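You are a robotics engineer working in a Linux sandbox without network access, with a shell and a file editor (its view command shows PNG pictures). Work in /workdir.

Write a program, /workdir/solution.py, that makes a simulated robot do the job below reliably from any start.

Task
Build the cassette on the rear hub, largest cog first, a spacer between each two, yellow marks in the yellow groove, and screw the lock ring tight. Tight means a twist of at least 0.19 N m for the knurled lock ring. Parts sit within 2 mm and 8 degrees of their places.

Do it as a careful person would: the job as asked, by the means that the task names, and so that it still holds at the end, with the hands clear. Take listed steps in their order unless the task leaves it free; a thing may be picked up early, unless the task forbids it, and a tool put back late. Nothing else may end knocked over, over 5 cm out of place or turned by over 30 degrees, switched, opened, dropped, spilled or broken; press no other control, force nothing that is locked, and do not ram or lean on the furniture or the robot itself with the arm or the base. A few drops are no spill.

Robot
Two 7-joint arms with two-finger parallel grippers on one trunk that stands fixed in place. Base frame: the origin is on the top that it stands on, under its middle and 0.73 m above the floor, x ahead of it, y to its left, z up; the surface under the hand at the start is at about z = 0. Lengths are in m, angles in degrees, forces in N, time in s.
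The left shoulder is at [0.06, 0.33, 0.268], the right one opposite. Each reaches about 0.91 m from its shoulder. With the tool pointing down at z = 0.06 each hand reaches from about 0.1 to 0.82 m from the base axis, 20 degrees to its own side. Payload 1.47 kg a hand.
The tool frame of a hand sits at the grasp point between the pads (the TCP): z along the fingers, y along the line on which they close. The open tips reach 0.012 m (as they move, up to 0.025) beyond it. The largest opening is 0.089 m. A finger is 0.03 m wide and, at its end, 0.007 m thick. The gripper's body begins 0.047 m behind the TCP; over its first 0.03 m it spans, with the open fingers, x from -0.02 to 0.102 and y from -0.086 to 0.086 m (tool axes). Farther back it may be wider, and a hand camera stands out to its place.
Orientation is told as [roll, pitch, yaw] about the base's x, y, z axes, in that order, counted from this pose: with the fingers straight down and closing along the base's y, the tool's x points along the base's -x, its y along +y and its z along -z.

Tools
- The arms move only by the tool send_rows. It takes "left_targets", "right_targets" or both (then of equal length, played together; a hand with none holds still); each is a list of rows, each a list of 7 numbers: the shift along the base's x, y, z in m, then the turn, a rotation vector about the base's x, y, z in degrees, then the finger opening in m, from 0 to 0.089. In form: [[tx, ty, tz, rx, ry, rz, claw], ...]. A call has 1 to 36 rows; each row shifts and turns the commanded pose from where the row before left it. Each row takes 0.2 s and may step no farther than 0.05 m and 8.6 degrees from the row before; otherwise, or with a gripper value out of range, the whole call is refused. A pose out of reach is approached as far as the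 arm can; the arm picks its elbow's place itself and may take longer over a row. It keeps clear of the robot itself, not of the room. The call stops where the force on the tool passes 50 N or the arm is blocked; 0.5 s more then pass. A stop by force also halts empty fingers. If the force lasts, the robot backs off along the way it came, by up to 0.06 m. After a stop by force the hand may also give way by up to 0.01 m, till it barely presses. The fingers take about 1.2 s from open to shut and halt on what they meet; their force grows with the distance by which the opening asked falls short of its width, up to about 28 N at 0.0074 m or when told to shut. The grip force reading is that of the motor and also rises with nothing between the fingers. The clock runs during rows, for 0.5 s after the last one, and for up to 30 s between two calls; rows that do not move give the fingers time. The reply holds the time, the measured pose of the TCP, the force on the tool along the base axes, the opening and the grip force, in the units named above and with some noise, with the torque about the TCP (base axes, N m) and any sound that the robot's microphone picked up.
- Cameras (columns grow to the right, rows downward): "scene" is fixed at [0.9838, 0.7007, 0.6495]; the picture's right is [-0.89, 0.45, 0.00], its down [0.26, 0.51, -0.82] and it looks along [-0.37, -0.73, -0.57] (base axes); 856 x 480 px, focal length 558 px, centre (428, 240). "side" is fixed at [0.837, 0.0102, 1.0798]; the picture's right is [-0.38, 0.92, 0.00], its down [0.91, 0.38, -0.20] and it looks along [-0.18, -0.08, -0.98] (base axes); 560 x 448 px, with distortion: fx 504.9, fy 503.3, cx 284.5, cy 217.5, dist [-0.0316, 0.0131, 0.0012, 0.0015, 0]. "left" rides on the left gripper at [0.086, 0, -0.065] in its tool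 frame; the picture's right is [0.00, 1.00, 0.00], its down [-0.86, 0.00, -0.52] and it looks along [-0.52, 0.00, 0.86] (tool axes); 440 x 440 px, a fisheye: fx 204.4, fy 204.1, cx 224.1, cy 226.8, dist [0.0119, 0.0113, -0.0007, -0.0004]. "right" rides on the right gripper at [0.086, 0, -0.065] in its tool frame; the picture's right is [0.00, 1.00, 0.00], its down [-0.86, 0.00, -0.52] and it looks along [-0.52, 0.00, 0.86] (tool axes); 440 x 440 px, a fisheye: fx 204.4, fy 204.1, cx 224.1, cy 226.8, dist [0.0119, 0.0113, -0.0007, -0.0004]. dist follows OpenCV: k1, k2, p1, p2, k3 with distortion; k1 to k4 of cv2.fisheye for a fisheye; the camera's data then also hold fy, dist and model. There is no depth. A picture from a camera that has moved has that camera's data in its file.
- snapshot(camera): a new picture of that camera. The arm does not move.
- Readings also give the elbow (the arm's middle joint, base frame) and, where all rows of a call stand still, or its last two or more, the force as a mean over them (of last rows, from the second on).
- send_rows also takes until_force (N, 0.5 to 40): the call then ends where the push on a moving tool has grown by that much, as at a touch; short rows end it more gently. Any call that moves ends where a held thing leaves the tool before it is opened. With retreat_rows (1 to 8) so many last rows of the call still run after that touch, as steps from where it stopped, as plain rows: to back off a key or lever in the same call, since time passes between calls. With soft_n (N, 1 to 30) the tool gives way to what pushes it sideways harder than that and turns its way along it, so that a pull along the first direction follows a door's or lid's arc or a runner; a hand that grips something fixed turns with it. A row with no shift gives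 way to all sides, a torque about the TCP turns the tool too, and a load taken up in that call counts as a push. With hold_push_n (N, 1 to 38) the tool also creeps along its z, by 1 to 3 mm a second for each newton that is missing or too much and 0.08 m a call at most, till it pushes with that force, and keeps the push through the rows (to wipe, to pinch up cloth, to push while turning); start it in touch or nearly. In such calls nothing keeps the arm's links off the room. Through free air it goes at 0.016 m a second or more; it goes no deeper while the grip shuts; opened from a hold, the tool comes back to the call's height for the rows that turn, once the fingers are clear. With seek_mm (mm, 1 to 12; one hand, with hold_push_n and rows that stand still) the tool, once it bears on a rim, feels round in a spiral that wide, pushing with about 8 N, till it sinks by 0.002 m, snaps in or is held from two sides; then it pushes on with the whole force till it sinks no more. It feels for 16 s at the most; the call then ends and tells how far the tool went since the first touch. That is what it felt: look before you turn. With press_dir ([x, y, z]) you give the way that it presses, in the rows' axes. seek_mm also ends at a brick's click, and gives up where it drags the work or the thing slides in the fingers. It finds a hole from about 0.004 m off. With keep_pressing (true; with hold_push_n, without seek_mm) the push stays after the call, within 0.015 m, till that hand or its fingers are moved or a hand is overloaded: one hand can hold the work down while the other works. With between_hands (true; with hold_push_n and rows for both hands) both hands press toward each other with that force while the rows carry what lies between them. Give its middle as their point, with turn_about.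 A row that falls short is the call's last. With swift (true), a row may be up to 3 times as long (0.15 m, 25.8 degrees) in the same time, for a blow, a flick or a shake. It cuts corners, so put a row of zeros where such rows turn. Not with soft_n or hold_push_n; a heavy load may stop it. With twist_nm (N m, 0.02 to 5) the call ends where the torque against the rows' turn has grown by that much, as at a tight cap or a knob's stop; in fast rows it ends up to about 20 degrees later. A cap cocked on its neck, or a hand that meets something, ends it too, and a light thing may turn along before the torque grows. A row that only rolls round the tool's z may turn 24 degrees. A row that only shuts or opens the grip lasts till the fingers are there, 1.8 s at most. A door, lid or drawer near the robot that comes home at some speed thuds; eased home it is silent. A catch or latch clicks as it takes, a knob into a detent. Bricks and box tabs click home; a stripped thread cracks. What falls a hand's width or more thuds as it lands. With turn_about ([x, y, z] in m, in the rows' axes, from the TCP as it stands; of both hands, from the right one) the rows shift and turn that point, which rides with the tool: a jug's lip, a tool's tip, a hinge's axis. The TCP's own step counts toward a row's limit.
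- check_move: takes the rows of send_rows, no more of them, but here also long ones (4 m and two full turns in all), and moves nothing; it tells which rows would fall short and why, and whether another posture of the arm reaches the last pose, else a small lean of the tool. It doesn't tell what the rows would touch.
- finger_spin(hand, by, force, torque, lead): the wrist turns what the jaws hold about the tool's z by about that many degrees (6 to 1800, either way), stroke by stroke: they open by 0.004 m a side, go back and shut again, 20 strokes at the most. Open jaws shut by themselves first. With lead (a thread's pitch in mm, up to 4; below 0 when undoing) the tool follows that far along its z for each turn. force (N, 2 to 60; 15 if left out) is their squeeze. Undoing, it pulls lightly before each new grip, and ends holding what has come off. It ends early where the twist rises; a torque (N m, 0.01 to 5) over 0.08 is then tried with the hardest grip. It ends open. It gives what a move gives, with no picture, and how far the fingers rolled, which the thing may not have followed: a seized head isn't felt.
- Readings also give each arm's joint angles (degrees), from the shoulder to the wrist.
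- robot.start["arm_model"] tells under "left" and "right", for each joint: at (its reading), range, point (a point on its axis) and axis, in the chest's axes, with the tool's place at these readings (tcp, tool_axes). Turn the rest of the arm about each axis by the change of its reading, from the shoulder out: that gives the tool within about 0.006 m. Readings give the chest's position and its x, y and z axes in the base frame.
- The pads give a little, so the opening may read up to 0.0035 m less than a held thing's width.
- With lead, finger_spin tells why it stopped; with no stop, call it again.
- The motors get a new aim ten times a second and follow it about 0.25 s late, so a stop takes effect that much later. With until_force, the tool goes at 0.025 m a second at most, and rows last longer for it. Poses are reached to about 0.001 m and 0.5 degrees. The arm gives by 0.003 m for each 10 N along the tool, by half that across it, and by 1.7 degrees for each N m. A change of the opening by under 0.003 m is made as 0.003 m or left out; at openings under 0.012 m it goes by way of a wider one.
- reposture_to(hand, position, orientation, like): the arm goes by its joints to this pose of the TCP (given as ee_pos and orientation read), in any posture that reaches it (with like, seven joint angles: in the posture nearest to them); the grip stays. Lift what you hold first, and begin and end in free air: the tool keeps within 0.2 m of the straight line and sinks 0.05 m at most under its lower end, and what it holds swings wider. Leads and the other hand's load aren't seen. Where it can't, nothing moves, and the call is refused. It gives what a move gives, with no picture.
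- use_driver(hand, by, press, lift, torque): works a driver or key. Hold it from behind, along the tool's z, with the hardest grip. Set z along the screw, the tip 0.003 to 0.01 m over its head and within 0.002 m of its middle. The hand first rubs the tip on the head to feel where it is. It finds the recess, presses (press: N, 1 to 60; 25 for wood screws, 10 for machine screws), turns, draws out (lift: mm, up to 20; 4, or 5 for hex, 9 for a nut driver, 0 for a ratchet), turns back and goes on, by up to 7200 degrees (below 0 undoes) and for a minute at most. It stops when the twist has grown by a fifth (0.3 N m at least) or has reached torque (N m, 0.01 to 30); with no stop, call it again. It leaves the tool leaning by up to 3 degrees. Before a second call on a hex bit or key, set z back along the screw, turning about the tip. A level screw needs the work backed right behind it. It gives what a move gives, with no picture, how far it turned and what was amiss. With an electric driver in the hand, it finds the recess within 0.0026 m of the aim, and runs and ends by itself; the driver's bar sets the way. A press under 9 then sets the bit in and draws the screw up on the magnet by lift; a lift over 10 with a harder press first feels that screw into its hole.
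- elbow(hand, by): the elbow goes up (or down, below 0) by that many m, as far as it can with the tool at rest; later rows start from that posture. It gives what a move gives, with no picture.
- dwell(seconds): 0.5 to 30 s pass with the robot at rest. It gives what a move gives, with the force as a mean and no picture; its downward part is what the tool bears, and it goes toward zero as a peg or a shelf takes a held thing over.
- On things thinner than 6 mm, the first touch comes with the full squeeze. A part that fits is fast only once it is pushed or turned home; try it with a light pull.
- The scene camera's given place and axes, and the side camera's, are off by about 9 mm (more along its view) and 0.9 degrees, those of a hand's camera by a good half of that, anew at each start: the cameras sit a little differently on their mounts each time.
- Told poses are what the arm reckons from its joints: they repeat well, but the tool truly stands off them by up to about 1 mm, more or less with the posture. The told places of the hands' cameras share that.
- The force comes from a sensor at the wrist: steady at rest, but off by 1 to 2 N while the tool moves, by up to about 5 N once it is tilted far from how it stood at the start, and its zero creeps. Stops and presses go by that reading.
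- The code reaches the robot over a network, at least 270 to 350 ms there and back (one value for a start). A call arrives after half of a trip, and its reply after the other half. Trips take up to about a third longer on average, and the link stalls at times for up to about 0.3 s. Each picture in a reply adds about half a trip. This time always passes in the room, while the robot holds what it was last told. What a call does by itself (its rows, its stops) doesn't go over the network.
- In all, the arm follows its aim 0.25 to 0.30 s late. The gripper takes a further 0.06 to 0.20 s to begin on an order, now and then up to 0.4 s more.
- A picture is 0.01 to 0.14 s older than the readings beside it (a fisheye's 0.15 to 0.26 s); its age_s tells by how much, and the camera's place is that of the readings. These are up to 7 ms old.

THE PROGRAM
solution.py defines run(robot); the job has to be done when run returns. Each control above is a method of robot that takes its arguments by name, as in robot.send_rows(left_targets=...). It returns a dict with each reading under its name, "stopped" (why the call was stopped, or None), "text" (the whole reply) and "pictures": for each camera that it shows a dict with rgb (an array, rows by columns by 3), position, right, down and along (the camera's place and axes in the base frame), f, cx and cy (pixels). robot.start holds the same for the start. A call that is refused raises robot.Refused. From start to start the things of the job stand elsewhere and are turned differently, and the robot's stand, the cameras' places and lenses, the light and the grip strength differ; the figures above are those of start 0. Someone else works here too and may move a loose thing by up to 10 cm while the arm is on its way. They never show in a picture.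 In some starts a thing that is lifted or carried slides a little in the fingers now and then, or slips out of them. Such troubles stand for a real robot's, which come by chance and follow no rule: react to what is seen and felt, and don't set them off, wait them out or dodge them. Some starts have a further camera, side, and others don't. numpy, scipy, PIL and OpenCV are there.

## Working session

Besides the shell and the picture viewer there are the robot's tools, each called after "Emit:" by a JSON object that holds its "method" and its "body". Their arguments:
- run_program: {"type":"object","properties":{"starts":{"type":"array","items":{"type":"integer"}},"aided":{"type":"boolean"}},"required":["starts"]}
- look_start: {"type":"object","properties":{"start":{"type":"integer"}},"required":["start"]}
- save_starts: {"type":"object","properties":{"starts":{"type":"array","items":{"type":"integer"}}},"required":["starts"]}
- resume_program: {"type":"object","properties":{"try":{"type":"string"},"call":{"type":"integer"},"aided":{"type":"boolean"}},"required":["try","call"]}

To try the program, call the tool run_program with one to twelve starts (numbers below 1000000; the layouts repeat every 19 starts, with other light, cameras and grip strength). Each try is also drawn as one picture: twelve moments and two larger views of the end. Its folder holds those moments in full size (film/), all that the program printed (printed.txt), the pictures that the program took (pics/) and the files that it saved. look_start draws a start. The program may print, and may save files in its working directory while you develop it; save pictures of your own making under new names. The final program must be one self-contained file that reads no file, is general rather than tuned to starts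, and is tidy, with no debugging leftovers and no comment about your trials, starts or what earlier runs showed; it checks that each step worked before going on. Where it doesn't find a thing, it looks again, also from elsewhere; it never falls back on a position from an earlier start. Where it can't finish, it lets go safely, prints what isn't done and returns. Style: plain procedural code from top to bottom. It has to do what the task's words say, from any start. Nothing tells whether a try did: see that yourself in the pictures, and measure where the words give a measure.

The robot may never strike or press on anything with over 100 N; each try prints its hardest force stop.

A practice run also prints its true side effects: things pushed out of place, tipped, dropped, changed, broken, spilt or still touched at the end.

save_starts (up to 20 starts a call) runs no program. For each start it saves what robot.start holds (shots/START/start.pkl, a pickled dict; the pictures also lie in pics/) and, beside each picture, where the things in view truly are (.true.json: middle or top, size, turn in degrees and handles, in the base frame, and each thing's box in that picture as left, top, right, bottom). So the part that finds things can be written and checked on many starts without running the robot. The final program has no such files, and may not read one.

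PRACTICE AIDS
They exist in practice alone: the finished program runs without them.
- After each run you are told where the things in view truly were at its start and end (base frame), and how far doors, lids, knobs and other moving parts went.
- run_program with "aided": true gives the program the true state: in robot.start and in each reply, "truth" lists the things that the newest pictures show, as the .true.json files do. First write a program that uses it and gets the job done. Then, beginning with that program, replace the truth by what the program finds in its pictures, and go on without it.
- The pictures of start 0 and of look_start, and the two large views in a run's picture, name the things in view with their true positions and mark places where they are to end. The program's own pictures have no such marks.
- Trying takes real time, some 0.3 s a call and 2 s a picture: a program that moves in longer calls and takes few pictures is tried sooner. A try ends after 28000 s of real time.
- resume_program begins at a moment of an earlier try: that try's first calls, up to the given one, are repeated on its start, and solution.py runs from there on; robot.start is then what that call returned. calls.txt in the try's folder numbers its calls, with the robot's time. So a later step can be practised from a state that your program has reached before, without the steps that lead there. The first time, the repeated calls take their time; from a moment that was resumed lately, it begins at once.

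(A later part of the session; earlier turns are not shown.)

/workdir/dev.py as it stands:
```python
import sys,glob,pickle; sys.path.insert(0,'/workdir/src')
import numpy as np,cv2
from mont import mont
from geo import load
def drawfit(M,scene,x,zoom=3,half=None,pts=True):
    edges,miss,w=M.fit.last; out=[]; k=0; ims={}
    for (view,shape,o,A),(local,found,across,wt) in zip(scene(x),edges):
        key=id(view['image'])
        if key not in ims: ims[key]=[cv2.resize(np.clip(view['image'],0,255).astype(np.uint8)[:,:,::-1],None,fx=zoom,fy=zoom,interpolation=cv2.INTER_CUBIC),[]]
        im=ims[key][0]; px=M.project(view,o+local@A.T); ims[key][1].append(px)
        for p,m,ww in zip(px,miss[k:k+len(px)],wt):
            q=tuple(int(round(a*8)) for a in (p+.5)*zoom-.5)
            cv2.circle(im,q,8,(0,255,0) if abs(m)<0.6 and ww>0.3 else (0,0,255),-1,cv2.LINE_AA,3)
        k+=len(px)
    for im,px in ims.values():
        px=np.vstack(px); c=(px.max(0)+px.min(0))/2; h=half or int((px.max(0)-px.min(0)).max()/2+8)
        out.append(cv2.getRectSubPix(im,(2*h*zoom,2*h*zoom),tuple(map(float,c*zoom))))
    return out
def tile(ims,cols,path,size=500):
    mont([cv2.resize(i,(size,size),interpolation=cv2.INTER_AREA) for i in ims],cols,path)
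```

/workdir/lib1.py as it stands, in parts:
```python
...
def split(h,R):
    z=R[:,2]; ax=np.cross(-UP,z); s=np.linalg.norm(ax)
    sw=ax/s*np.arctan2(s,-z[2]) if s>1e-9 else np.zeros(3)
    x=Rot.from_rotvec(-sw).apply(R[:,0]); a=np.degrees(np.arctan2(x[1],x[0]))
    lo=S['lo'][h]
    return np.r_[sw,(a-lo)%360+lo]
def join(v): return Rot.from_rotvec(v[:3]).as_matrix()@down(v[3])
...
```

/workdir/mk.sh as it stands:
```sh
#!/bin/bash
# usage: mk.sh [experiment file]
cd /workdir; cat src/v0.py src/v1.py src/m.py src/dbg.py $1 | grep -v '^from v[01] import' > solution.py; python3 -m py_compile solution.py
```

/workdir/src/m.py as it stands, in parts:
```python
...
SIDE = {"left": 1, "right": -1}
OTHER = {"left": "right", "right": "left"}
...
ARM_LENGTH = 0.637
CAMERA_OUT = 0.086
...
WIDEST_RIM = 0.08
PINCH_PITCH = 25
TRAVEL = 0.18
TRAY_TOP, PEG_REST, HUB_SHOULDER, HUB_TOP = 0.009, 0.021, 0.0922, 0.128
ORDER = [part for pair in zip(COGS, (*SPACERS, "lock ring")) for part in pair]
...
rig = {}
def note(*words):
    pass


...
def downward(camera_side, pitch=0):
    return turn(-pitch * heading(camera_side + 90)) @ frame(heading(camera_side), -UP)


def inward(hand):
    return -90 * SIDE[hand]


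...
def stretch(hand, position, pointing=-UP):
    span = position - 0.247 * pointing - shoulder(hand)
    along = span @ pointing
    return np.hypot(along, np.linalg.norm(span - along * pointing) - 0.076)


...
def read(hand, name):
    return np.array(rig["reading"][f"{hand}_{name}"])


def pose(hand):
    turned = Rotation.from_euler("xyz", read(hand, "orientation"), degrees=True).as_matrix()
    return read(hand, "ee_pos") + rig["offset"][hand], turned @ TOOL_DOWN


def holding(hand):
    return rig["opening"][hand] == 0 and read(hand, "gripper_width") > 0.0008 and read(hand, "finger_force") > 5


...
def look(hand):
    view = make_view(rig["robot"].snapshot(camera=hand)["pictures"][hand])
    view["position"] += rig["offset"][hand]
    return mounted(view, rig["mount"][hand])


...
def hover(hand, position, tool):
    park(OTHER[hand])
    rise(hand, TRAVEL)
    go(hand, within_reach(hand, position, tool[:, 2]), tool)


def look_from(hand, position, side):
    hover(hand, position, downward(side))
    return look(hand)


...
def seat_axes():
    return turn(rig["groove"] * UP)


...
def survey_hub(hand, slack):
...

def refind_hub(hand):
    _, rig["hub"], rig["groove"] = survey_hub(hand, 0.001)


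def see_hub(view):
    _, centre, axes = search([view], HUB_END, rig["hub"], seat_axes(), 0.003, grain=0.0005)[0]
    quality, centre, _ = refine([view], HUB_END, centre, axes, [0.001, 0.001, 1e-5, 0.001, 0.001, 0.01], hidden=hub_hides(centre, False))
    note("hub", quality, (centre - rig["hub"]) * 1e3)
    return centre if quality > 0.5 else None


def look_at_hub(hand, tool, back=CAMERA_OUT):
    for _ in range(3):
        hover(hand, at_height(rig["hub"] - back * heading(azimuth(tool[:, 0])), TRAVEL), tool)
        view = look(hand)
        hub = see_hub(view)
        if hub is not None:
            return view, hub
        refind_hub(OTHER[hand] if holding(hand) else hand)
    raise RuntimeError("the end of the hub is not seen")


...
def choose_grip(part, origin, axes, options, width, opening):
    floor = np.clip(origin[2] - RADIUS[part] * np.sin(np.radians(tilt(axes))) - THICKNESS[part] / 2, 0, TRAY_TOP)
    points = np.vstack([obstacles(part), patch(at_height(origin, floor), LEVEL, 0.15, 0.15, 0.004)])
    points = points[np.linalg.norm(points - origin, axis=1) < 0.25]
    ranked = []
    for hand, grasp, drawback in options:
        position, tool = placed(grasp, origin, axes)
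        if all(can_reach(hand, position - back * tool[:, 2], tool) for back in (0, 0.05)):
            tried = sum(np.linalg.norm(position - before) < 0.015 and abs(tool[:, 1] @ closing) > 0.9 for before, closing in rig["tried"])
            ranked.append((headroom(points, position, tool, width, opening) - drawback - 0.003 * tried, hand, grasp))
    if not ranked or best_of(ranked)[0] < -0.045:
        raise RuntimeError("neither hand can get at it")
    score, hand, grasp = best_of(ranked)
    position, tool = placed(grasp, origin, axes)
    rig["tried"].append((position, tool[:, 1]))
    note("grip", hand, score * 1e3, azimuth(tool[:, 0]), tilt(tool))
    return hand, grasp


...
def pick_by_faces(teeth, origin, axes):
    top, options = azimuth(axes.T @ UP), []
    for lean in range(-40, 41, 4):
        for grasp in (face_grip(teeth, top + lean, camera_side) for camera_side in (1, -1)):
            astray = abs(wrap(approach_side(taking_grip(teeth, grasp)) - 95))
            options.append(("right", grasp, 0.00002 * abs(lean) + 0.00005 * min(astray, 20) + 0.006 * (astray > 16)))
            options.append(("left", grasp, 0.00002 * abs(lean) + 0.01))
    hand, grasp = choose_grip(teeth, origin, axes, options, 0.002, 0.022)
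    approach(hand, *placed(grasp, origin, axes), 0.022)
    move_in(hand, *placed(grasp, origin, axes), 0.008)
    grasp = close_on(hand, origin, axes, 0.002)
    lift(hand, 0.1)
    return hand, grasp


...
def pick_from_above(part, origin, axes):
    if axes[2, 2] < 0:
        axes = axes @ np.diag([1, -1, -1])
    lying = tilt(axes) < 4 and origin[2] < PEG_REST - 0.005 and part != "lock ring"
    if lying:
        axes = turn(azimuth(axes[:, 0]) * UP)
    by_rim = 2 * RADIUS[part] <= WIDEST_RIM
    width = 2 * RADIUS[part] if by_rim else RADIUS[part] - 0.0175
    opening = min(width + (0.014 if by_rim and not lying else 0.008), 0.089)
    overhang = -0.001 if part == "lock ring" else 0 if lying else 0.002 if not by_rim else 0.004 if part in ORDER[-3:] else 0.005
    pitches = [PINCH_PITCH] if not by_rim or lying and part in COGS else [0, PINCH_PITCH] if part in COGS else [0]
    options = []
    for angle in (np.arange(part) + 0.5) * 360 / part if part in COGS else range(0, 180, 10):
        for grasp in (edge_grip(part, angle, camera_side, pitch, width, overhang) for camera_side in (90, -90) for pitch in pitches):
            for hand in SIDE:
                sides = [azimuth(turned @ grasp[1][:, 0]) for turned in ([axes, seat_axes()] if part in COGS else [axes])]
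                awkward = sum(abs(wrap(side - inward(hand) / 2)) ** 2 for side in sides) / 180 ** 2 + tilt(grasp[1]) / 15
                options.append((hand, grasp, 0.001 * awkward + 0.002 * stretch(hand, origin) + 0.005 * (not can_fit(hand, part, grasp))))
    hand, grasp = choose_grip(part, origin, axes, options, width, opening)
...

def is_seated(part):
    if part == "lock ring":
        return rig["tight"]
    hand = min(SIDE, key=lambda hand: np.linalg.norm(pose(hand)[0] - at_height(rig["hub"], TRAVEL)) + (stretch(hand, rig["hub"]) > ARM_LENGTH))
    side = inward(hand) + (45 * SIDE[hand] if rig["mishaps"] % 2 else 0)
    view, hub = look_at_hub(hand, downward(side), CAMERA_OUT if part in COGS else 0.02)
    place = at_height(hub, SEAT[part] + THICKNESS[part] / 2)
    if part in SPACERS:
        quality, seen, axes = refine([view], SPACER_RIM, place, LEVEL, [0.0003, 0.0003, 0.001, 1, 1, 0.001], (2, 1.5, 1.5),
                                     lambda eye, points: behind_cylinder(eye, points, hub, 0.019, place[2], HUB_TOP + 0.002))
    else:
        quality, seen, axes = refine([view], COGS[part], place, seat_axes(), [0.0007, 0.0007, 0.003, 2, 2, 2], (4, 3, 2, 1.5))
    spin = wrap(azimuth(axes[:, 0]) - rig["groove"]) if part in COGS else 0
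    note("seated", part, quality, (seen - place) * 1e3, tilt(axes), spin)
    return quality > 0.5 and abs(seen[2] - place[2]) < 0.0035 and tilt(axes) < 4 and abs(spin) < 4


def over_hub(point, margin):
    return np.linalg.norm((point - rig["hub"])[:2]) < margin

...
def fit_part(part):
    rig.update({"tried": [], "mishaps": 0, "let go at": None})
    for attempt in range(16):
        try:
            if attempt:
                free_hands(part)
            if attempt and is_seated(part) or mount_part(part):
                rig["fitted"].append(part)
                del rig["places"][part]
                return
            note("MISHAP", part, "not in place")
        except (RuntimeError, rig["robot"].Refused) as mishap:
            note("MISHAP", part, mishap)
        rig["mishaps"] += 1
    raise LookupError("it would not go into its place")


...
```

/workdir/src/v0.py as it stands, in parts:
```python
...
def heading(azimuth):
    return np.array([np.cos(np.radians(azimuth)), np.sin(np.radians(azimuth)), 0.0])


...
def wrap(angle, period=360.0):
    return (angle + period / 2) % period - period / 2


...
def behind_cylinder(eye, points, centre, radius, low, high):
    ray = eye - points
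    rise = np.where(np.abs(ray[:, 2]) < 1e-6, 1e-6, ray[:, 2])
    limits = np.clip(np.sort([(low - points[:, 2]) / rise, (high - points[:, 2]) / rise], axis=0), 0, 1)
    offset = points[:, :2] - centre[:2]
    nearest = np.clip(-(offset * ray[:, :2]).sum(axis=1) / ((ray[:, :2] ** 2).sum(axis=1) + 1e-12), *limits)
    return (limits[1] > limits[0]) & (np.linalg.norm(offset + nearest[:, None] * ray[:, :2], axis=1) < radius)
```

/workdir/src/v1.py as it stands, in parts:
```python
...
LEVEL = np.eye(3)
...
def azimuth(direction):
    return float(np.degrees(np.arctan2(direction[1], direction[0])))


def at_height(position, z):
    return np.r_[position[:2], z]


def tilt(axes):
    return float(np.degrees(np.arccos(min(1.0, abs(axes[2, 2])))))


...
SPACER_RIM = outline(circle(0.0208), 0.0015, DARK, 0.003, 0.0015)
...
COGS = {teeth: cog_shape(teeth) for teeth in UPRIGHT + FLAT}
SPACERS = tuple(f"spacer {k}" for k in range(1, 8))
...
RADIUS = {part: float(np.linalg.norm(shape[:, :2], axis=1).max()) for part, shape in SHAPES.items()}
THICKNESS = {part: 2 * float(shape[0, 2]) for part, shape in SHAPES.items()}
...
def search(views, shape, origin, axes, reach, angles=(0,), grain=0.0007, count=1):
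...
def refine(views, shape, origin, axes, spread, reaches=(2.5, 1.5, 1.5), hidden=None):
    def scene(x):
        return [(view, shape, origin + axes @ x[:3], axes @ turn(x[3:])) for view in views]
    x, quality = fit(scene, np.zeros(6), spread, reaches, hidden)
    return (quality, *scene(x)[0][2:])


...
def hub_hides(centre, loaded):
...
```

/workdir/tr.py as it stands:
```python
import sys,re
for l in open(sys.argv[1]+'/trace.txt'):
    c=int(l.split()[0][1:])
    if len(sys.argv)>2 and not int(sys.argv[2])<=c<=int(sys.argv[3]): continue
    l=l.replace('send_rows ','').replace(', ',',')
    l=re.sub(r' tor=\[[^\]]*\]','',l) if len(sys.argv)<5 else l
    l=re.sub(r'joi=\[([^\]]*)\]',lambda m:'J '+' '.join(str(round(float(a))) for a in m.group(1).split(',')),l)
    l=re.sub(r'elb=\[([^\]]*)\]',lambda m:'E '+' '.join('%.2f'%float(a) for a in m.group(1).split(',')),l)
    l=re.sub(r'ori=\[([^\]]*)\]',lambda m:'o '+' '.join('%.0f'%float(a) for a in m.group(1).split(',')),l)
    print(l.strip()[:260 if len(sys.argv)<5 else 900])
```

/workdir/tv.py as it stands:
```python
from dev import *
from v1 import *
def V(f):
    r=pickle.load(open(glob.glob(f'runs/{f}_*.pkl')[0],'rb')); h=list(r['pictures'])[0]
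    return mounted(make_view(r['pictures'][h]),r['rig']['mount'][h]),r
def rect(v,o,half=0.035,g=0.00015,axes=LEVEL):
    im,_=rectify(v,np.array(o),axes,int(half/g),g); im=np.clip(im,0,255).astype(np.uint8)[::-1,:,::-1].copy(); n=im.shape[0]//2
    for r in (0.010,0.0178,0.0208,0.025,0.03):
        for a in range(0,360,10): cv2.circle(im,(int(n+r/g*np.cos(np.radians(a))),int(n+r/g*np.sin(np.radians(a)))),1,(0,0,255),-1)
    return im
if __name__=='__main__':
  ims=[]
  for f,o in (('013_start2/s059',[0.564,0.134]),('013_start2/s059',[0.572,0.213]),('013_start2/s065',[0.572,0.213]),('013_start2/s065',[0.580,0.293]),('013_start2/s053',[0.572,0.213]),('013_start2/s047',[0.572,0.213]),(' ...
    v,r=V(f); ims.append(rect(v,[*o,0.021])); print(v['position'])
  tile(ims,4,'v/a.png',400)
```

```bash
cd /workdir; sed -n '3,200p' runs/022_start20/log.txt | grep -v 'seed\|elbow\|] hub \|seated\|moved in' | head -75 | cut -c1-125
```

```text
[80s c46 p18] find 28 0.492 [ 0.58 -0.03  1.3 ] 89.91
[80s c46 p18] grip right 1.96 106.22 0.0872
[88s c50 p18] closed right 0.0016 [0.2 0.  0. ]
[88s c50 p18] INJECT right 4 10
[92s c51 p18] SLIP? None 0.0 22.4 [ 0.47 -0.22  0.15]
[94s c52 p18] MISHAP 28 the part slipped out of the right hand
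[115s c64 p21] find 28 0.489 [ 0.03 -0.43  0.22] 89.87
[115s c64 p21] grip right 1.59 -73.75 16.00
[136s c68 p21] closed right 0.0016 [ 0.9  0.3 -0.6]
[148s c73 p22] shown 0.717 [0.7  0.74 0.  ] 0.0162
[153s c74 p22] SLIP? stopped in row 14 (right hand): the held thing left the tool; the commanded pose is now the measured one
[154s c75 p22] MISHAP 28 the part slipped out of the right hand
[182s c87 p25] find 28 0.144 [ -2.87   9.36 -10.11] 89.53
[217s c91 p27] grip left -0.918 -146.37 18.99
[241s c96 p28] before grip 0.725 [0.72 0.73 0.23] 
[247s c98 p28] closed left 0 [-0.2  0.   1. ]
[249s c99 p28] MISHAP 28 the fingers did not get the part
[272s c111 p31] find 28 0.2 [ 8.97 -8.77  0.24] 10.25
[272s c111 p31] grip left -0.967 -129.65 16.83
[296s c116 p32] before grip 0.792 [0.48 0.79 0.39] 
[303s c119 p32] closed left 0.0403 [-0.1  0.   2.9]
[304s c120 p32] SLIP? stopped in row 4 (left hand): the held thing left the tool; the commanded pose is now the measured one 
[306s c121 p32] MISHAP 28 the part slipped out of the left hand
[331s c134 p35] find 28 0.768 [ 1.61  3.1  -0.06] 9.75
[331s c134 p35] grip left -0.991 -144.69 15.57
[347s c139 p36] before grip 0.0547 [4.89 4.65 1.1 ] 
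[347s c139 p36] MISHAP 28 the part is no longer there
[372s c151 p39] find 28 0.0761 [ -9.33 -10.92  -1.8 ] 9.40
[372s c151 p39] grip left -3.96 -144.17 25.00
[398s c156 p40] before grip 0.594 [0.83 0.56 0.22] lying
[404s c158 p40] touched [-0.29  0.03 -0.48]
[408s c160 p40] closed left 0.0408 [-0.6  0.9  3. ]
[413s c163 p40] SLIP? stopped in row 4 (left hand): the held thing left the tool; the commanded pose is now the measured one 
[415s c164 p40] MISHAP 28 the part slipped out of the left hand
[437s c175 p43] find 28 0.511 [-9.21 11.34  0.29] 0.385
[437s c175 p43] grip left -3.33 -92.42 25.00
[462s c180 p44] before grip 0.582 [0.67 0.77 0.08] lying
[469s c182 p44] touched [ 0.97  0.04 -0.72]
[472s c184 p44] closed left 0 [0.  0.2 7.9]
[475s c185 p44] MISHAP 28 the fingers did not get the part
[499s c197 p47] find 28 0.563 [-15.92   1.45  -0.53] 0.58
[499s c197 p47] grip left -3.85 -92.57 25.00
[522s c202 p48] before grip 0.567 [0.53 0.9  0.29] lying
[529s c204 p48] touched [-0.04 -0.33 -0.56]
[532s c206 p48] closed left 0 [-1.6  0.7  8.7]
[534s c207 p48] MISHAP 28 the fingers did not get the part
[558s c219 p51] find 28 0.547 [-3.61  0.18 -0.25] 0.29
[558s c219 p51] grip left -4.20 -118.77 25.00
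[583s c224 p52] before grip 0.56 [0.8  0.94 0.32] lying
[589s c226 p52] touched [ 0.64 -0.13 -0.01]
[593s c228 p52] closed left 0.0013 [0.4 0.  0.4]
[595s c229 p52] MISHAP 28 the fingers did not get the part
[620s c241 p55] find 28 0.573 [11.62 -6.15  0.49] 0.173
[620s c241 p55] grip left -3.71 -144.95 25.00
[646s c246 p56] before grip 0.582 [0.63 1.   0.27] lying
[652s c248 p56] touched [ 0.69  0.38 -0.65]
[655s c250 p56] closed left 0.0408 [ 1.2 -0.5  3.8]
[661s c253 p56] SLIP? stopped in row 4 (left hand): the held thing left the tool; the commanded pose is now the measured one 
[662s c254 p56] MISHAP 28 the part slipped out of the left hand
[685s c265 p59] find 28 0.0937 [ 8.96 -4.87 -0.15] 0.807
[685s c265 p59] grip right -3.46 -3.22 25.00
[704s c268 p60] before grip 0.556 [-0.83  0.34 -0.01] lying
[711s c270 p60] touched [ 0.48  0.81 -0.89]
[714s c272 p60] closed right 0 [-0.4  0.2  0.7]
[716s c273 p60] MISHAP 28 the fingers did not get the part
[742s c286 p63] find 28 0.0874 [ 5.53 -2.86  0.14] 0.803
[742s c286 p63] grip left -3.47 -42.06 25.00
[766s c291 p64] before grip 0.636 [0.11 0.73 0.26] lying
[772s c293 p64] touched [ 1.09 -0.01 -0.6 ]
[775s c295 p64] closed left 0.0408 [0.2 0.4 5.1]
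[784s c299 p65] in hand 0.65 [ 0.5  -3.11  0.33] [-0.36  0.25 -0.05]
[784s c299 p65] release -0.207 130.00
[791s c302 p65] lower 129.00 128.82 False [0.5 0.  0. ]
[803s c310 p68] find spacer 1 0.907 [-0.1   0.56 -0.89] 0.487
[803s c310 p68] grip left 0.872 0.00099 0.487
```

```bash
cd /workdir; for s in 31 33 35 36; do echo == $s; python3 - $s <<'E'
import sys,re,numpy as np
L=open(f'runs/022_start{sys.argv[1]}/log.txt').read().split('\n'); last=None
for i,l in enumerate(L):
    m=re.search(r'hub survey \w+ \S+ \[.*?\] \[(.*?)\] (\S+)',l)
    if m:
        p=np.array([*map(float,m.group(1).split())][:2]+[float(m.group(2))])
        if last is not None and np.abs(p-last).max()>1.6:
            print(' moved',p-last,l[:22]); print('\n'.join('     '+x[:130] for x in L[max(0,i-7):i]))
        last=p
E
done 2>&1 | cut -c1-150 | head -70; grep -h 'leant\|hardest' runs/022_*/trace.txt | head -3 | cut -c1-50; python3 tr.py runs/022_start34 574 578
```

```text
== 31
== 33
== 35
 moved [-3.73 -3.74  0.81] [1091s c538 p145] hub 
     [1055s c517 p139] in hand 0.778 [0.07 0.17 0.15] [-0.56  0.55 -0.48]
     [1055s c517 p139] release 5.43 118.13
     [1060s c519 p139] INJECT right 1 15
     [1062s c520 p139] lower 120.00 130.10 True [ 0.3  0.2 -0.5]
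     [1065s c522 p139] SLIP? stopped in row 1 (right hand): the held thing left the tool; the commanded pose is now the measured one 0.
     [1067s c523 p139] MISHAP 14 the part slipped out of the right hand
     [1074s c528 p140] hub 0.187 [ 3.27 -1.41 -0.  ]
== 36
 moved [7.21 6.17 7.57] [1011s c430 p89] hub s
     [948s c407 p82] grip right -18.00 107.02 16.19
     [959s c408 p82] elbow 0.436 [ -0.4  47.5  39.2  64.4 -12.   75.5 -76.4]
     [966s c410 p83] before grip 0.889 [-0.94 -0.29  0.23] 
     [970s c411 p83] moved in 1.53 False
     [973s c413 p83] closed right 0.0448 [-4.3 -4.1 23.6]
     [976s c414 p83] MISHAP 18 the fingers did not get the part
     [990s c420 p84] hub 0.143 [ 0.32 -0.41  0.  ]
c30 send_rows right n=11 t=60.7 ee_=[0.6009, -0.36
c574 left n=27 t=1235.1 ee_=[0.507,0.3636,0.0819] o 0 1 130 for=[0.2,0.0,-0.3] gri=0.0532 fin=0.0 J 5 9 -9 133 3 38 -57 E 0.16 0.33 0.55
c576 left n=13 t=1239.1 ee_=[0.5064,0.3651,0.0346] o 0 0 130 for=[0.5,0.5,0.2] gri=0.0532 fin=0.0 J 4 16 -8 134 5 31 -58 E 0.19 0.33 0.54
c577 left n=1 t=1241.0 ee_=[0.5062,0.3648,0.0343] o 0 0 130 for=[0.4,0.1,-0.2] gri=0.0 fin=22.8 J 4 16 -8 134 5 31 -58 E 0.19 0.33 0.54
c578 left n=1 t=1243.1 ee_=[0.5062,0.3648,0.0343] o 0 0 130 for=[0.2,0.3,-0.1] gri=0.0588 fin=0.2 J 4 16 -8 134 5 31 -58 E 0.19 0.33 0.54
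```

```bash
cd /workdir; grep -o 'the [a-z]* [a-z]* leant on something, up to [0-9]* N' runs/022_*/trace.txt | sort | uniq -c | sort -k1,1nr | head -20; grep 'leant' runs/022_*/trace.txt | head -3 | cut -c1-420; sed -n '/MISHAP lock/,$p' runs/022_start34/log.txt | cut -c1-130 | head -8; grep '] hub ' runs/022_start31/log.txt | awk '{printf "%s:%s,%s,%s ", $2,$7,$8,$9}' | cut -c1-900
```

```text
runs/022_start31/trace.txt:c30 send_rows right n=11 t=60.7 ee_=[0.6009, -0.3672, 0.1803] ori=[-0.1, 0.1, -94.0] for=[-0.1, 0.2, 0.0] tor=[-0.03, -0.01, 0.01] gri=0.0887 fin=0.1 joi=[-24.4, 17.5, 22.8, 104.2, -7.7, 60.0, -84.7] elb=[0.1912, -0.367, 0.5329] the right upper arm leant on something, up to 7 N
[1243s c578 p115] MISHAP lock ring the fingers did not get the part
[1258s c587 p117] find lock ring 0 [-2.14 -8.57  0.03] 0.303
[1258s c587 p117]   seed lock ring [507.34 303.23  14.  ] 0.74 [507.04 303.54  13.3 ] 2.33
[1258s c587 p117] grip left 0.301 -89.72 2.33
[1264s c588 p117] elbow 0.562 [ -9.3  -1.7  11.2 125.5   3.1  56.3 -89.3]
[1270s c590 p118] before grip 0.808 [ 0.16  0.99 -0.04] 
[1274s c591 p118] moved in 0.414 False
[1276s c592 p118] closed left 0.0396 [0.2 0.1 0.1]
c15:0.57,[,0.38 c27:0.629,[,-0.95 c67:0.71,-0.48,-0. c79:0.48,-0.68,0. c95:0.,0.,] c103:0.16,-0.67,0. c130:0.92,-0.8,-0. c142:0.56,-0.57,0. c157:0.2,0.33,-0. c165:0.13,-2.11,0. c175:0.598,[,0. c177:0.25,-0.34,0. c204:0.44,-0.58,-0. c216:0.35,-0.67,0. c231:0.49,0.,] c238:0.08,0.,] c246:-2.26,0.,] c256:0.593,[,0. c258:0.15,-0.16,0. c286:0.67,-0.54,-0. c298:0.74,-1.01,-0. c314:0.18,0.,] c321:0.13,-0.02,-0. c329:0.13,-0.52,0. c356:0.4,-0.79,-0. c368:0.62,-1.06,0. c387:0.39,0.,] c402:0.51,0.,] c410:0.36,-0.34,0. c425:-0.17,-0.,] c432:-0.42,-0.,] c439:-0.07,-0.,] c446:-0.08,-0.,] c454:0.61,-0.73,0. c469:-0.09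,-0.,] c476:0.16,-0.6,0. c491:0.61,-0.58,0. c498:0.42,-0.65,0. c505:0.57,-0.29,0. c526:0.04,0.,] c541:0.1,0.,] c549:2.29,0.,] c556:2.65,0.,] c573:2.88,0.,] c580:2.84,0.,] c587:2.24,0.,] c602:2.07,0.,] c609:2.22,-0.,] c616:2.12,0.,] c623:2.45,-0.,] c638:2.63,0.,] 
```

```bash
cd /workdir; grep -l 'leant' runs/*/trace.txt; grep -h 'leant' runs/0{13,16,18,22}*/trace.txt | sed 's/ for=.*joi=/ joi=/' | cut -c1-260 | head; python3 tr.py runs/022_start31 26 32 | cut -c1-200; python3 - <<'E'
import cv2,glob
f=sorted(glob.glob('/workdir/runs/022_start31/film/*'))
print(f[:3]); im=cv2.imread(f[0]); print(im.shape); cv2.imwrite('/workdir/v/a.png',im)
E
```

```text
runs/010_start0/trace.txt
runs/011_start5/trace.txt
runs/013_start0/trace.txt
runs/013_start4/trace.txt
runs/013_start8/trace.txt
runs/017_start5/trace.txt
runs/018_start20/trace.txt
runs/022_start31/trace.txt
c311 send_rows right n=8 t=653.2 ee_=[0.6184, 0.0928, 0.1798] ori=[-0.1, 0.3, 29.3] joi=[51.2, 67.4, -57.2, 31.1, 51.0, 94.3, 176.1] elb=[0.2711, -0.1381, 0.3542] the right upper arm leant on something, up to 30 N
c46 send_rows right n=14 t=91.9 ee_=[0.6036, 0.0582, 0.2788] ori=[1.0, -0.1, -171.8] joi=[28.6, 59.1, 39.4, 21.4, -34.9, 104.3, 34.0] elb=[0.2831, -0.17, 0.384] right hand out of reach, approached as far as the arm can: row 14 (row 14: the arm is stretched; sh
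c115 send_rows left n=5 t=246.1 ee_=[0.5912, 0.1179, 0.1083] ori=[-89.9, 0.0, 4.7] joi=[-37.1, 54.1, 40.1, 107.6, 69.2, 65.0, 122.2] elb=[0.289, 0.46, 0.4069] the left upper arm leant on something, up to 11 N
c116 send_rows left n=3 t=247.7 ee_=[0.5915, 0.1178, 0.1135] ori=[-89.9, 0.0, 4.7] joi=[-37.2, 53.4, 40.4, 107.8, 69.4, 65.1, 122.6] elb=[0.287, 0.46, 0.4109] the left upper arm leant on something, up to 14 N
c117 send_rows left n=9 t=250.3 ee_=[0.5873, 0.1531, 0.1128] ori=[-89.9, 0.0, 4.8] joi=[-40.2, 52.4, 38.5, 108.2, 66.9, 68.7, 123.3] elb=[0.278, 0.4711, 0.4139] the left upper arm leant on something, up to 11 N
c565 send_rows left n=31 t=1253.8 ee_=[0.4809, 0.0295, 0.0707] ori=[-0.2, 0.7, 3.5] joi=[100.5, 83.2, -93.0, 110.2, 82.7, 91.2, 173.7] elb=[0.0581, 0.035, 0.3049] the left forearm leant on something, up to 10 N
c567 send_rows left n=14 t=1257.3 ee_=[0.4849, 0.0241, 0.0647] ori=[-1.5, -0.2, 3.4] joi=[100.7, 80.3, -90.3, 110.5, 82.4, 86.8, 173.8] elb=[0.058, 0.0359, 0.318] the left forearm leant on something, up to 54 N | hardest press of base, trunk or arm so far: 54 
c30 send_rows right n=11 t=60.7 ee_=[0.6009, -0.3672, 0.1803] ori=[-0.1, 0.1, -94.0] joi=[-24.4, 17.5, 22.8, 104.2, -7.7, 60.0, -84.7] elb=[0.1912, -0.367, 0.5329] the right upper arm leant on something, up to 7 N
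c26 right n=22 t=53.1 ee_=[0.4481,-0.0378,0.1793] o -0 -0 90 for=[0.0,0.2,0.0] gri=0.0887 fin=0.0 J 14 6 24 119 -3 55 130 E 0.13 -0.29 0.55
c28 right n=11 t=56.9 ee_=[0.5783,-0.2486,0.2805] o 0 0 -180 for=[0.1,0.3,-0.3] gri=0.0887 fin=0.1 J -11 10 22 97 -4 74 12 E 0.16 -0.33 0.55
c30 right n=11 t=60.7 ee_=[0.6009,-0.3672,0.1803] o -0 0 -94 for=[-0.1,0.2,0.0] gri=0.0887 fin=0.1 J -24 18 23 104 -8 60 -85 E 0.19 -0.37 0.53 the right upper arm leant on something,up to 7 N
c32 right n=3 t=63.4 ee_=[0.4913,-0.3591,0.1794] o 0 -0 -94 for=[0.0,0.2,-0.2] gri=0.0887 fin=0.0 J -27 -4 23 130 2 54 -91 E 0.09 -0.32 0.56
['/workdir/runs/022_start31/film/00_0s.png', '/workdir/runs/022_start31/film/01_47s.png', '/workdir/runs/022_start31/film/02_89s.png']
(400, 640, 3)
```

View /workdir/v/a.png

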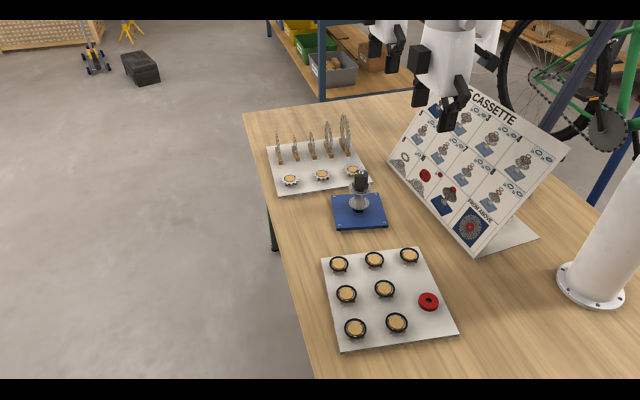

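```bash
cd /workdir; cat > t4.py <<'E'
from tv import *
import re,sys
SEAT={f'spacer {k+1}':0.0922+0.0047*k+0.0018 for k in range(7)}
rows=[]
for d in sorted(glob.glob('runs/022_*')):
    L=open(d+'/log.txt').read().split('\n'); on=False; part=None
    for i,l in enumerate(L):
        if ' find spacer' in l: on=False
        if ' lower ' in l: on=True
        if 'slipped' in l: on=False
        m=re.search(r'p(\d+)\] hub (\S+) \[',l)
        if not m or 'survey' in l: continue
        v,r=V(d[5:]+'/s%03d'%int(m.group(1))); h=list(r['pictures'])[0]; v['position']=v['position']+r['rig']['offset'][h]
        hub=r['rig']['hub']
        if np.linalg.norm((v['position']-hub)[:2])<0.05 or v['position'][2]<0.2 or r['rig']['opening'][h]==0: continue
        n=len(r['rig']['fitted'])
        if n%2==0: continue
        part=f'spacer {n//2+1}'; place=at_height(hub,SEAT[part]+0.0015)
        hid=lambda eye,p: behind_cylinder(eye,p,hub,0.019,place[2],0.13)
        out=[]
        for sp,rch in (([0.0003,0.0003,0.001,1,1,0.001],(2,1.5,1.5)),([0.0008,0.0008,0.0005,0.3,0.3,0.001],(3,2,1.5,1.5))):
            q,s,a=refine([v],SPACER_RIM,place,LEVEL,sp,rch,hid); out+= [q,np.linalg.norm(s-place)*1e3]
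        rows.append((on,d[9:],m.group(1),part,*out))
for on in (True,False):
    R=[r for r in rows if r[0]==on]; print(on,len(R))
    for r in sorted(R,key=lambda r:r[6]*(1 if on else -1))[:12]: print('  ',r[1:4],np.round(r[4:],2))
    print('  max shift',max(r[7] for r in R))
E
python3 t4.py
```

```text
True 121
   ('start31', '119', 'spacer 7') [0.15 0.01 0.16 0.06]
   ('start29', '135', 'spacer 7') [0.89 0.07 0.87 0.05]
   ('start32', '92', 'spacer 7') [0.77 0.29 0.88 0.44]
   ('start33', '155', 'spacer 6') [0.82 1.05 0.89 0.92]
   ('start37', '110', 'spacer 6') [0.45 1.11 0.9  1.09]
   ('start29', '129', 'spacer 7') [0.95 0.14 0.91 0.19]
   ('start29', '92', 'spacer 4') [0.85 0.74 0.91 0.62]
   ('start32', '91', 'spacer 7') [0.62 0.74 0.91 0.72]
   ('start35', '106', 'spacer 4') [0.32 0.85 0.91 1.14]
   ('start33', '104', 'spacer 4') [0.91 0.24 0.91 0.28]
   ('start37', '146', 'spacer 7') [0.82 0.78 0.92 0.76]
   ('start35', '135', 'spacer 5') [0.87 0.95 0.93 0.8 ]
  max shift 2.0514940573568676
False 10
   ('start31', '113', 'spacer 7') [0.12 0.08 0.18 0.7 ]
   ('start33', '131', 'spacer 5') [0.14 0.01 0.14 0.07]
   ('start31', '79', 'spacer 5') [0.12 0.08 0.14 0.24]
   ('start37', '95', 'spacer 6') [0.12 0.09 0.12 0.08]
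   ('start36', '25', 'spacer 1') [0.1  0.02 0.1  0.02]
   ('start36', '51', 'spacer 3') [0.1  0.03 0.1  0.06]
   ('start34', '69', 'spacer 5') [0.08 0.01 0.09 0.08]
   ('start37', '99', 'spacer 6') [0.08 0.04 0.08 0.1 ]
   ('start31', '107', 'spacer 7') [0.06 0.01 0.08 0.06]
   ('start29', '87', 'spacer 4') [0.04 0.02 0.04 0.05]
  max shift 0.7019973031516801
```

```bash
cd /workdir; cat > ed.py <<'E'
import re
s=open('src/m.py').read()
def sub(a,b,n=1):
    global s
    assert s.count(a)>=1,a
    assert n==0 or s.count(a)==n,(a,s.count(a))
    s=s.replace(a,b)
def func(name,new):
    global s
    m=re.search(r'^def '+name+r'\(.*?(?=^def |\Z)',s,re.S|re.M); assert m,name
    s=s[:m.start()]+(new.strip('\n')+'\n\n\n' if new else '')+s[m.end():]
def save(): open('src/m.py','w').write(s)
E
python3 - <<'E'
from ed import *
sub(", hidden=hub_hides(centre, False))",")")
func('look_at_hub','''
def look_at_hub(hand, tool):
    for attempt in range(3):
        hover(hand, at_height(rig["hub"] - CAMERA_OUT * heading(azimuth(tool[:, 0])), TRAVEL), tool)
        view = look(hand)
        hub = see_hub(view)
        if hub is not None:
            return view, hub
        if attempt and not moved:
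            break
        moved = refind_hub(OTHER[hand] if holding(hand) else hand)
    return view, rig["hub"]
''')
func('refind_hub','''
def refind_hub(hand):
    before = rig["hub"]
    _, rig["hub"], rig["groove"] = survey_hub(hand, 0.001)
    return np.linalg.norm(rig["hub"] - before) > 0.005
''')
func('is_seated','''
def is_seated(part):
    if part == "lock ring":
        return rig["tight"]
    hand = min(SIDE, key=lambda hand: np.linalg.norm(pose(hand)[0] - at_height(rig["hub"], TRAVEL)) + (stretch(hand, rig["hub"]) > ARM_LENGTH))
    side = inward(hand) + (45 * SIDE[hand] if rig["mishaps"] % 2 else 0)
    height = SEAT[part] + THICKNESS[part] / 2
    if part in SPACERS:
        view = look_from(hand, at_height(rig["hub"] - 0.02 * heading(side), TRAVEL), side)
        quality = refine([view], SPACER_RIM, at_height(rig["hub"], height), LEVEL, [0.0008, 0.0008, 0.0005, 0.3, 0.3, 0.001], (3, 2, 1.5, 1.5),
                         lambda eye, points: behind_cylinder(eye, points, rig["hub"], 0.019, height, HUB_TOP + 0.002))[0]
        note("seated", part, quality)
        return quality > 0.6
    view, hub = look_at_hub(hand, downward(side))
    quality, seen, axes = refine([view], COGS[part], at_height(hub, height), seat_axes(), [0.0007, 0.0007, 0.003, 2, 2, 2], (4, 3, 2, 1.5))
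    spin = wrap(azimuth(axes[:, 0]) - rig["groove"])
    note("seated", part, quality, (seen - at_height(hub, height)) * 1e3, tilt(axes), spin)
    return quality > 0.5 and abs(seen[2] - height) < 0.0035 and tilt(axes) < 4 and abs(spin) < 4
''')
sub('''    by_rim = 2 * RADIUS[part] <= WIDEST_RIM
    width =''','''    by_rim = part not in COGS or 2 * RADIUS[part] <= WIDEST_RIM and not lying
    width =''')
sub('''0 if lying else 0.002 if not by_rim else 0.004 if part in ORDER[-3:] else 0.005''','''0 if lying else 0.004 if not by_rim or part in ORDER[-3:] else 0.005''')
sub('''[PINCH_PITCH] if not by_rim or lying and part in COGS else''','''[PINCH_PITCH] if not by_rim else''')
sub('''    by_rim = 2 * RADIUS[part] <= WIDEST_RIM
    for miss''','''    by_rim = read(hand, "gripper_width") > RADIUS[part]
    for miss''')
sub("- drawback - 0.003 * tried","- drawback - 0.0015 * tried")
sub("for lean in range(-40, 41, 4):","for lean in range(-88, 89, 4) if rig[\"mishaps\"] else range(-40, 41, 4):")
sub("for attempt in range(16):","for attempt in range(24):")
save()
E
cat > e.py <<'E'
DROPS = 0.12
E
./mk.sh e.py; grep -h ' seated [0-9]' runs/022_*/log.txt | awk '$6>0.3{print $5,$6,$0}' | sed 's/\[[0-9]*s.*seated [0-9]* [0-9.]* //' | sort -k2,2n | awk 'NR<=14' | cut -c1-80;  grep -h ' seated [0-9]' runs/022_*/log.txt | awk '$6>0.5' | sed 's/.*\[\(.*\)\].*/\1/' | awk '{print $3}' | sort -n | sed -n '1,2p;$p'
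```

```text
12 0.358 [ 0.16 -0.29 -5.64] 0.0789 -0.592
16 0.647 [-0.01 -0.05  1.04] 0.345 0.598
28 0.651 [-0.22  0.45  0.2 ] 0.11 -0.124
18 0.654 [-0.01  0.09  0.89] 0.242 1.27
16 0.655 [0.06 0.   1.85] 0.358 -0.245
16 0.656 [0.07 0.23 0.69] 0.36 -0.026
16 0.658 [-0.01  0.38  1.03] 0.489 0.654
18 0.661 [0.11 0.02 0.86] 0.0928 -0.273
16 0.665 [0.03 0.18 1.03] 0.205 -0.0382
28 0.668 [-0.02  0.23 -0.06] 0.461 -0.0554
14 0.672 [0.4  0.04 1.21] 0.471 0.608
28 0.675 [ 0.24 -0.12 -0.04] 0.244 0.102
16 0.676 [0.02 0.25 1.34] 0.274 -0.133
16 0.679 [0.01 0.39 0.8 ] 0.371 -0.214
-0.25
-0.18
1.85
```

```bash
cd /workdir && ls && cat mk.sh && wc -l src/*.py solution.py e.py && cat e.py && cat src/dbg.py
```

```text
__pycache__
ba.py
cal1.py
cal2.py
cmd.py
crop.py
dev.py
e.py
ed.py
fnd.py
geo.py
ikx.py
lg.py
lib0.py
lib1.py
mk.sh
mont.py
mounts.pkl
old
pics
pv.py
rk.py
runs
shots
show.py
shp.py
shp2.py
solution.py
src
start0
t.py
t2.py
t3.py
t4.py
tmp.py
tr.py
tv.py
v
#!/bin/bash
# usage: mk.sh [experiment file]
cd /workdir; cat src/v0.py src/v1.py src/m.py src/dbg.py $1 | grep -v '^from v[01] import' > solution.py; python3 -m py_compile solution.py
    49 src/dbg.py
   833 src/m.py
   136 src/v0.py
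   185 src/v1.py
  1202 solution.py
     1 e.py
  2406 total
DROPS = 0.12

# ---- development layer
import pickle as _pk, time as _tm, traceback as _tb
np.set_printoptions(precision=2, suppress=True, linewidth=200)
_D = dict(n=0, calls=0, log=open('log.txt', 'w'))
def note(*words):
    r = rig.get('reading', {})
    line = f"[{r.get('clock', 0):.0f}s c{_D['calls']} p{_D['n']}] " + ' '.join(f'{w:.3g}' if isinstance(w, (float, np.floating)) and abs(w) < 1 else f'{w:.2f}' if isinstance(w, (float, np.floating)) else str(w) for w in words)
    _D['log'].write(line + '\n'); _D['log'].flush()
import random as _rd
DROPS = 0.0
def _inject(k):
    h = 'left' if 'left_targets' in k else 'right'; rows = k[h + '_targets']; key = 'fuse' + h
    if not DROPS: return
    rnd = _D.setdefault('rnd', _rd.Random(int(_tm.time() * 1000)))
    if not holding(h): _D.pop(key, None); return
    if key not in _D: _D[key] = 1 + int(rnd.expovariate(1 / 14)) if rnd.random() < DROPS else 10 ** 9
    if not np.any(np.array(rows)[:, :6]): return
    if _D[key] >= len(rows): _D[key] -= len(rows); return
    n = _D[key]; _D[key] = 10 ** 9
    while len(rows) < min(n + 6, 36): rows.append([0.0] * 7)
    for row in rows[n:n + 3]: row[6] = min(float(read(h, 'gripper_width')) + 0.008, 0.089)
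    note('INJECT', h, n, len(rows))
class _Spy:
    def __init__(self, robot): self._r = robot; self.start = robot.start; self.Refused = robot.Refused; self.f = open('trace.txt', 'w'); self.g = open('calls.pkl', 'wb')
    def __getattr__(self, name):
        def call(**k):
            if name == 'send_rows': _inject(k)
            r = getattr(self._r, name)(**k); _D['calls'] += 1
            if name == 'snapshot':
                _D['n'] += 1
                r2 = dict(r, state={a: b for a, b in rig['reading'].items() if a != 'pictures'}, rig={a: b for a, b in rig.items() if a not in ('robot', 'reading', 'fixtures')})
                _pk.dump(r2, open('s%03d_%s.pkl' % (_D['n'], k['camera']), 'wb'))
            elif name != 'check_move':
                h = k.get('hand') or ('left' if 'left_targets' in k else 'right')
                _pk.dump((name, k, {a: b for a, b in r.items() if a not in ('pictures', 'truth')}), self.g); self.g.flush()
                self.f.write(f"c{_D['calls']} {name} {h} n={len(k.get(h + '_targets', []))} t={r['clock']} " + ' '.join(f"{a[0:3]}={r[h + '_' + a]}" for a in ('ee_pos', 'orientation', 'force', 'torque', 'gripper_width', 'finger_force', 'joint angles', 'elbow')) + ' ' + ' | '.join(l for l in r['text'].split('\n') if l and not l.startswith(('left_', 'right_', 'chest', 'clock', 'left joints', 'right joints'))) + '\n'); self.f.flush()
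            return r
        return call
_run = run
def run(robot):
    t0 = _tm.time()
    _pk.dump({k: v for k, v in robot.start.items() if k != 'pictures'}, open('start.pkl', 'wb'))
    try:
        (globals().get('experiment') or _run)(_Spy(robot))
    except Exception:
        note(_tb.format_exc()); print(_tb.format_exc()[-600:])
    _pk.dump({a: b for a, b in rig.items() if a not in ('robot', 'reading')}, open('rig.pkl', 'wb'))
    note('real', _tm.time() - t0)
```

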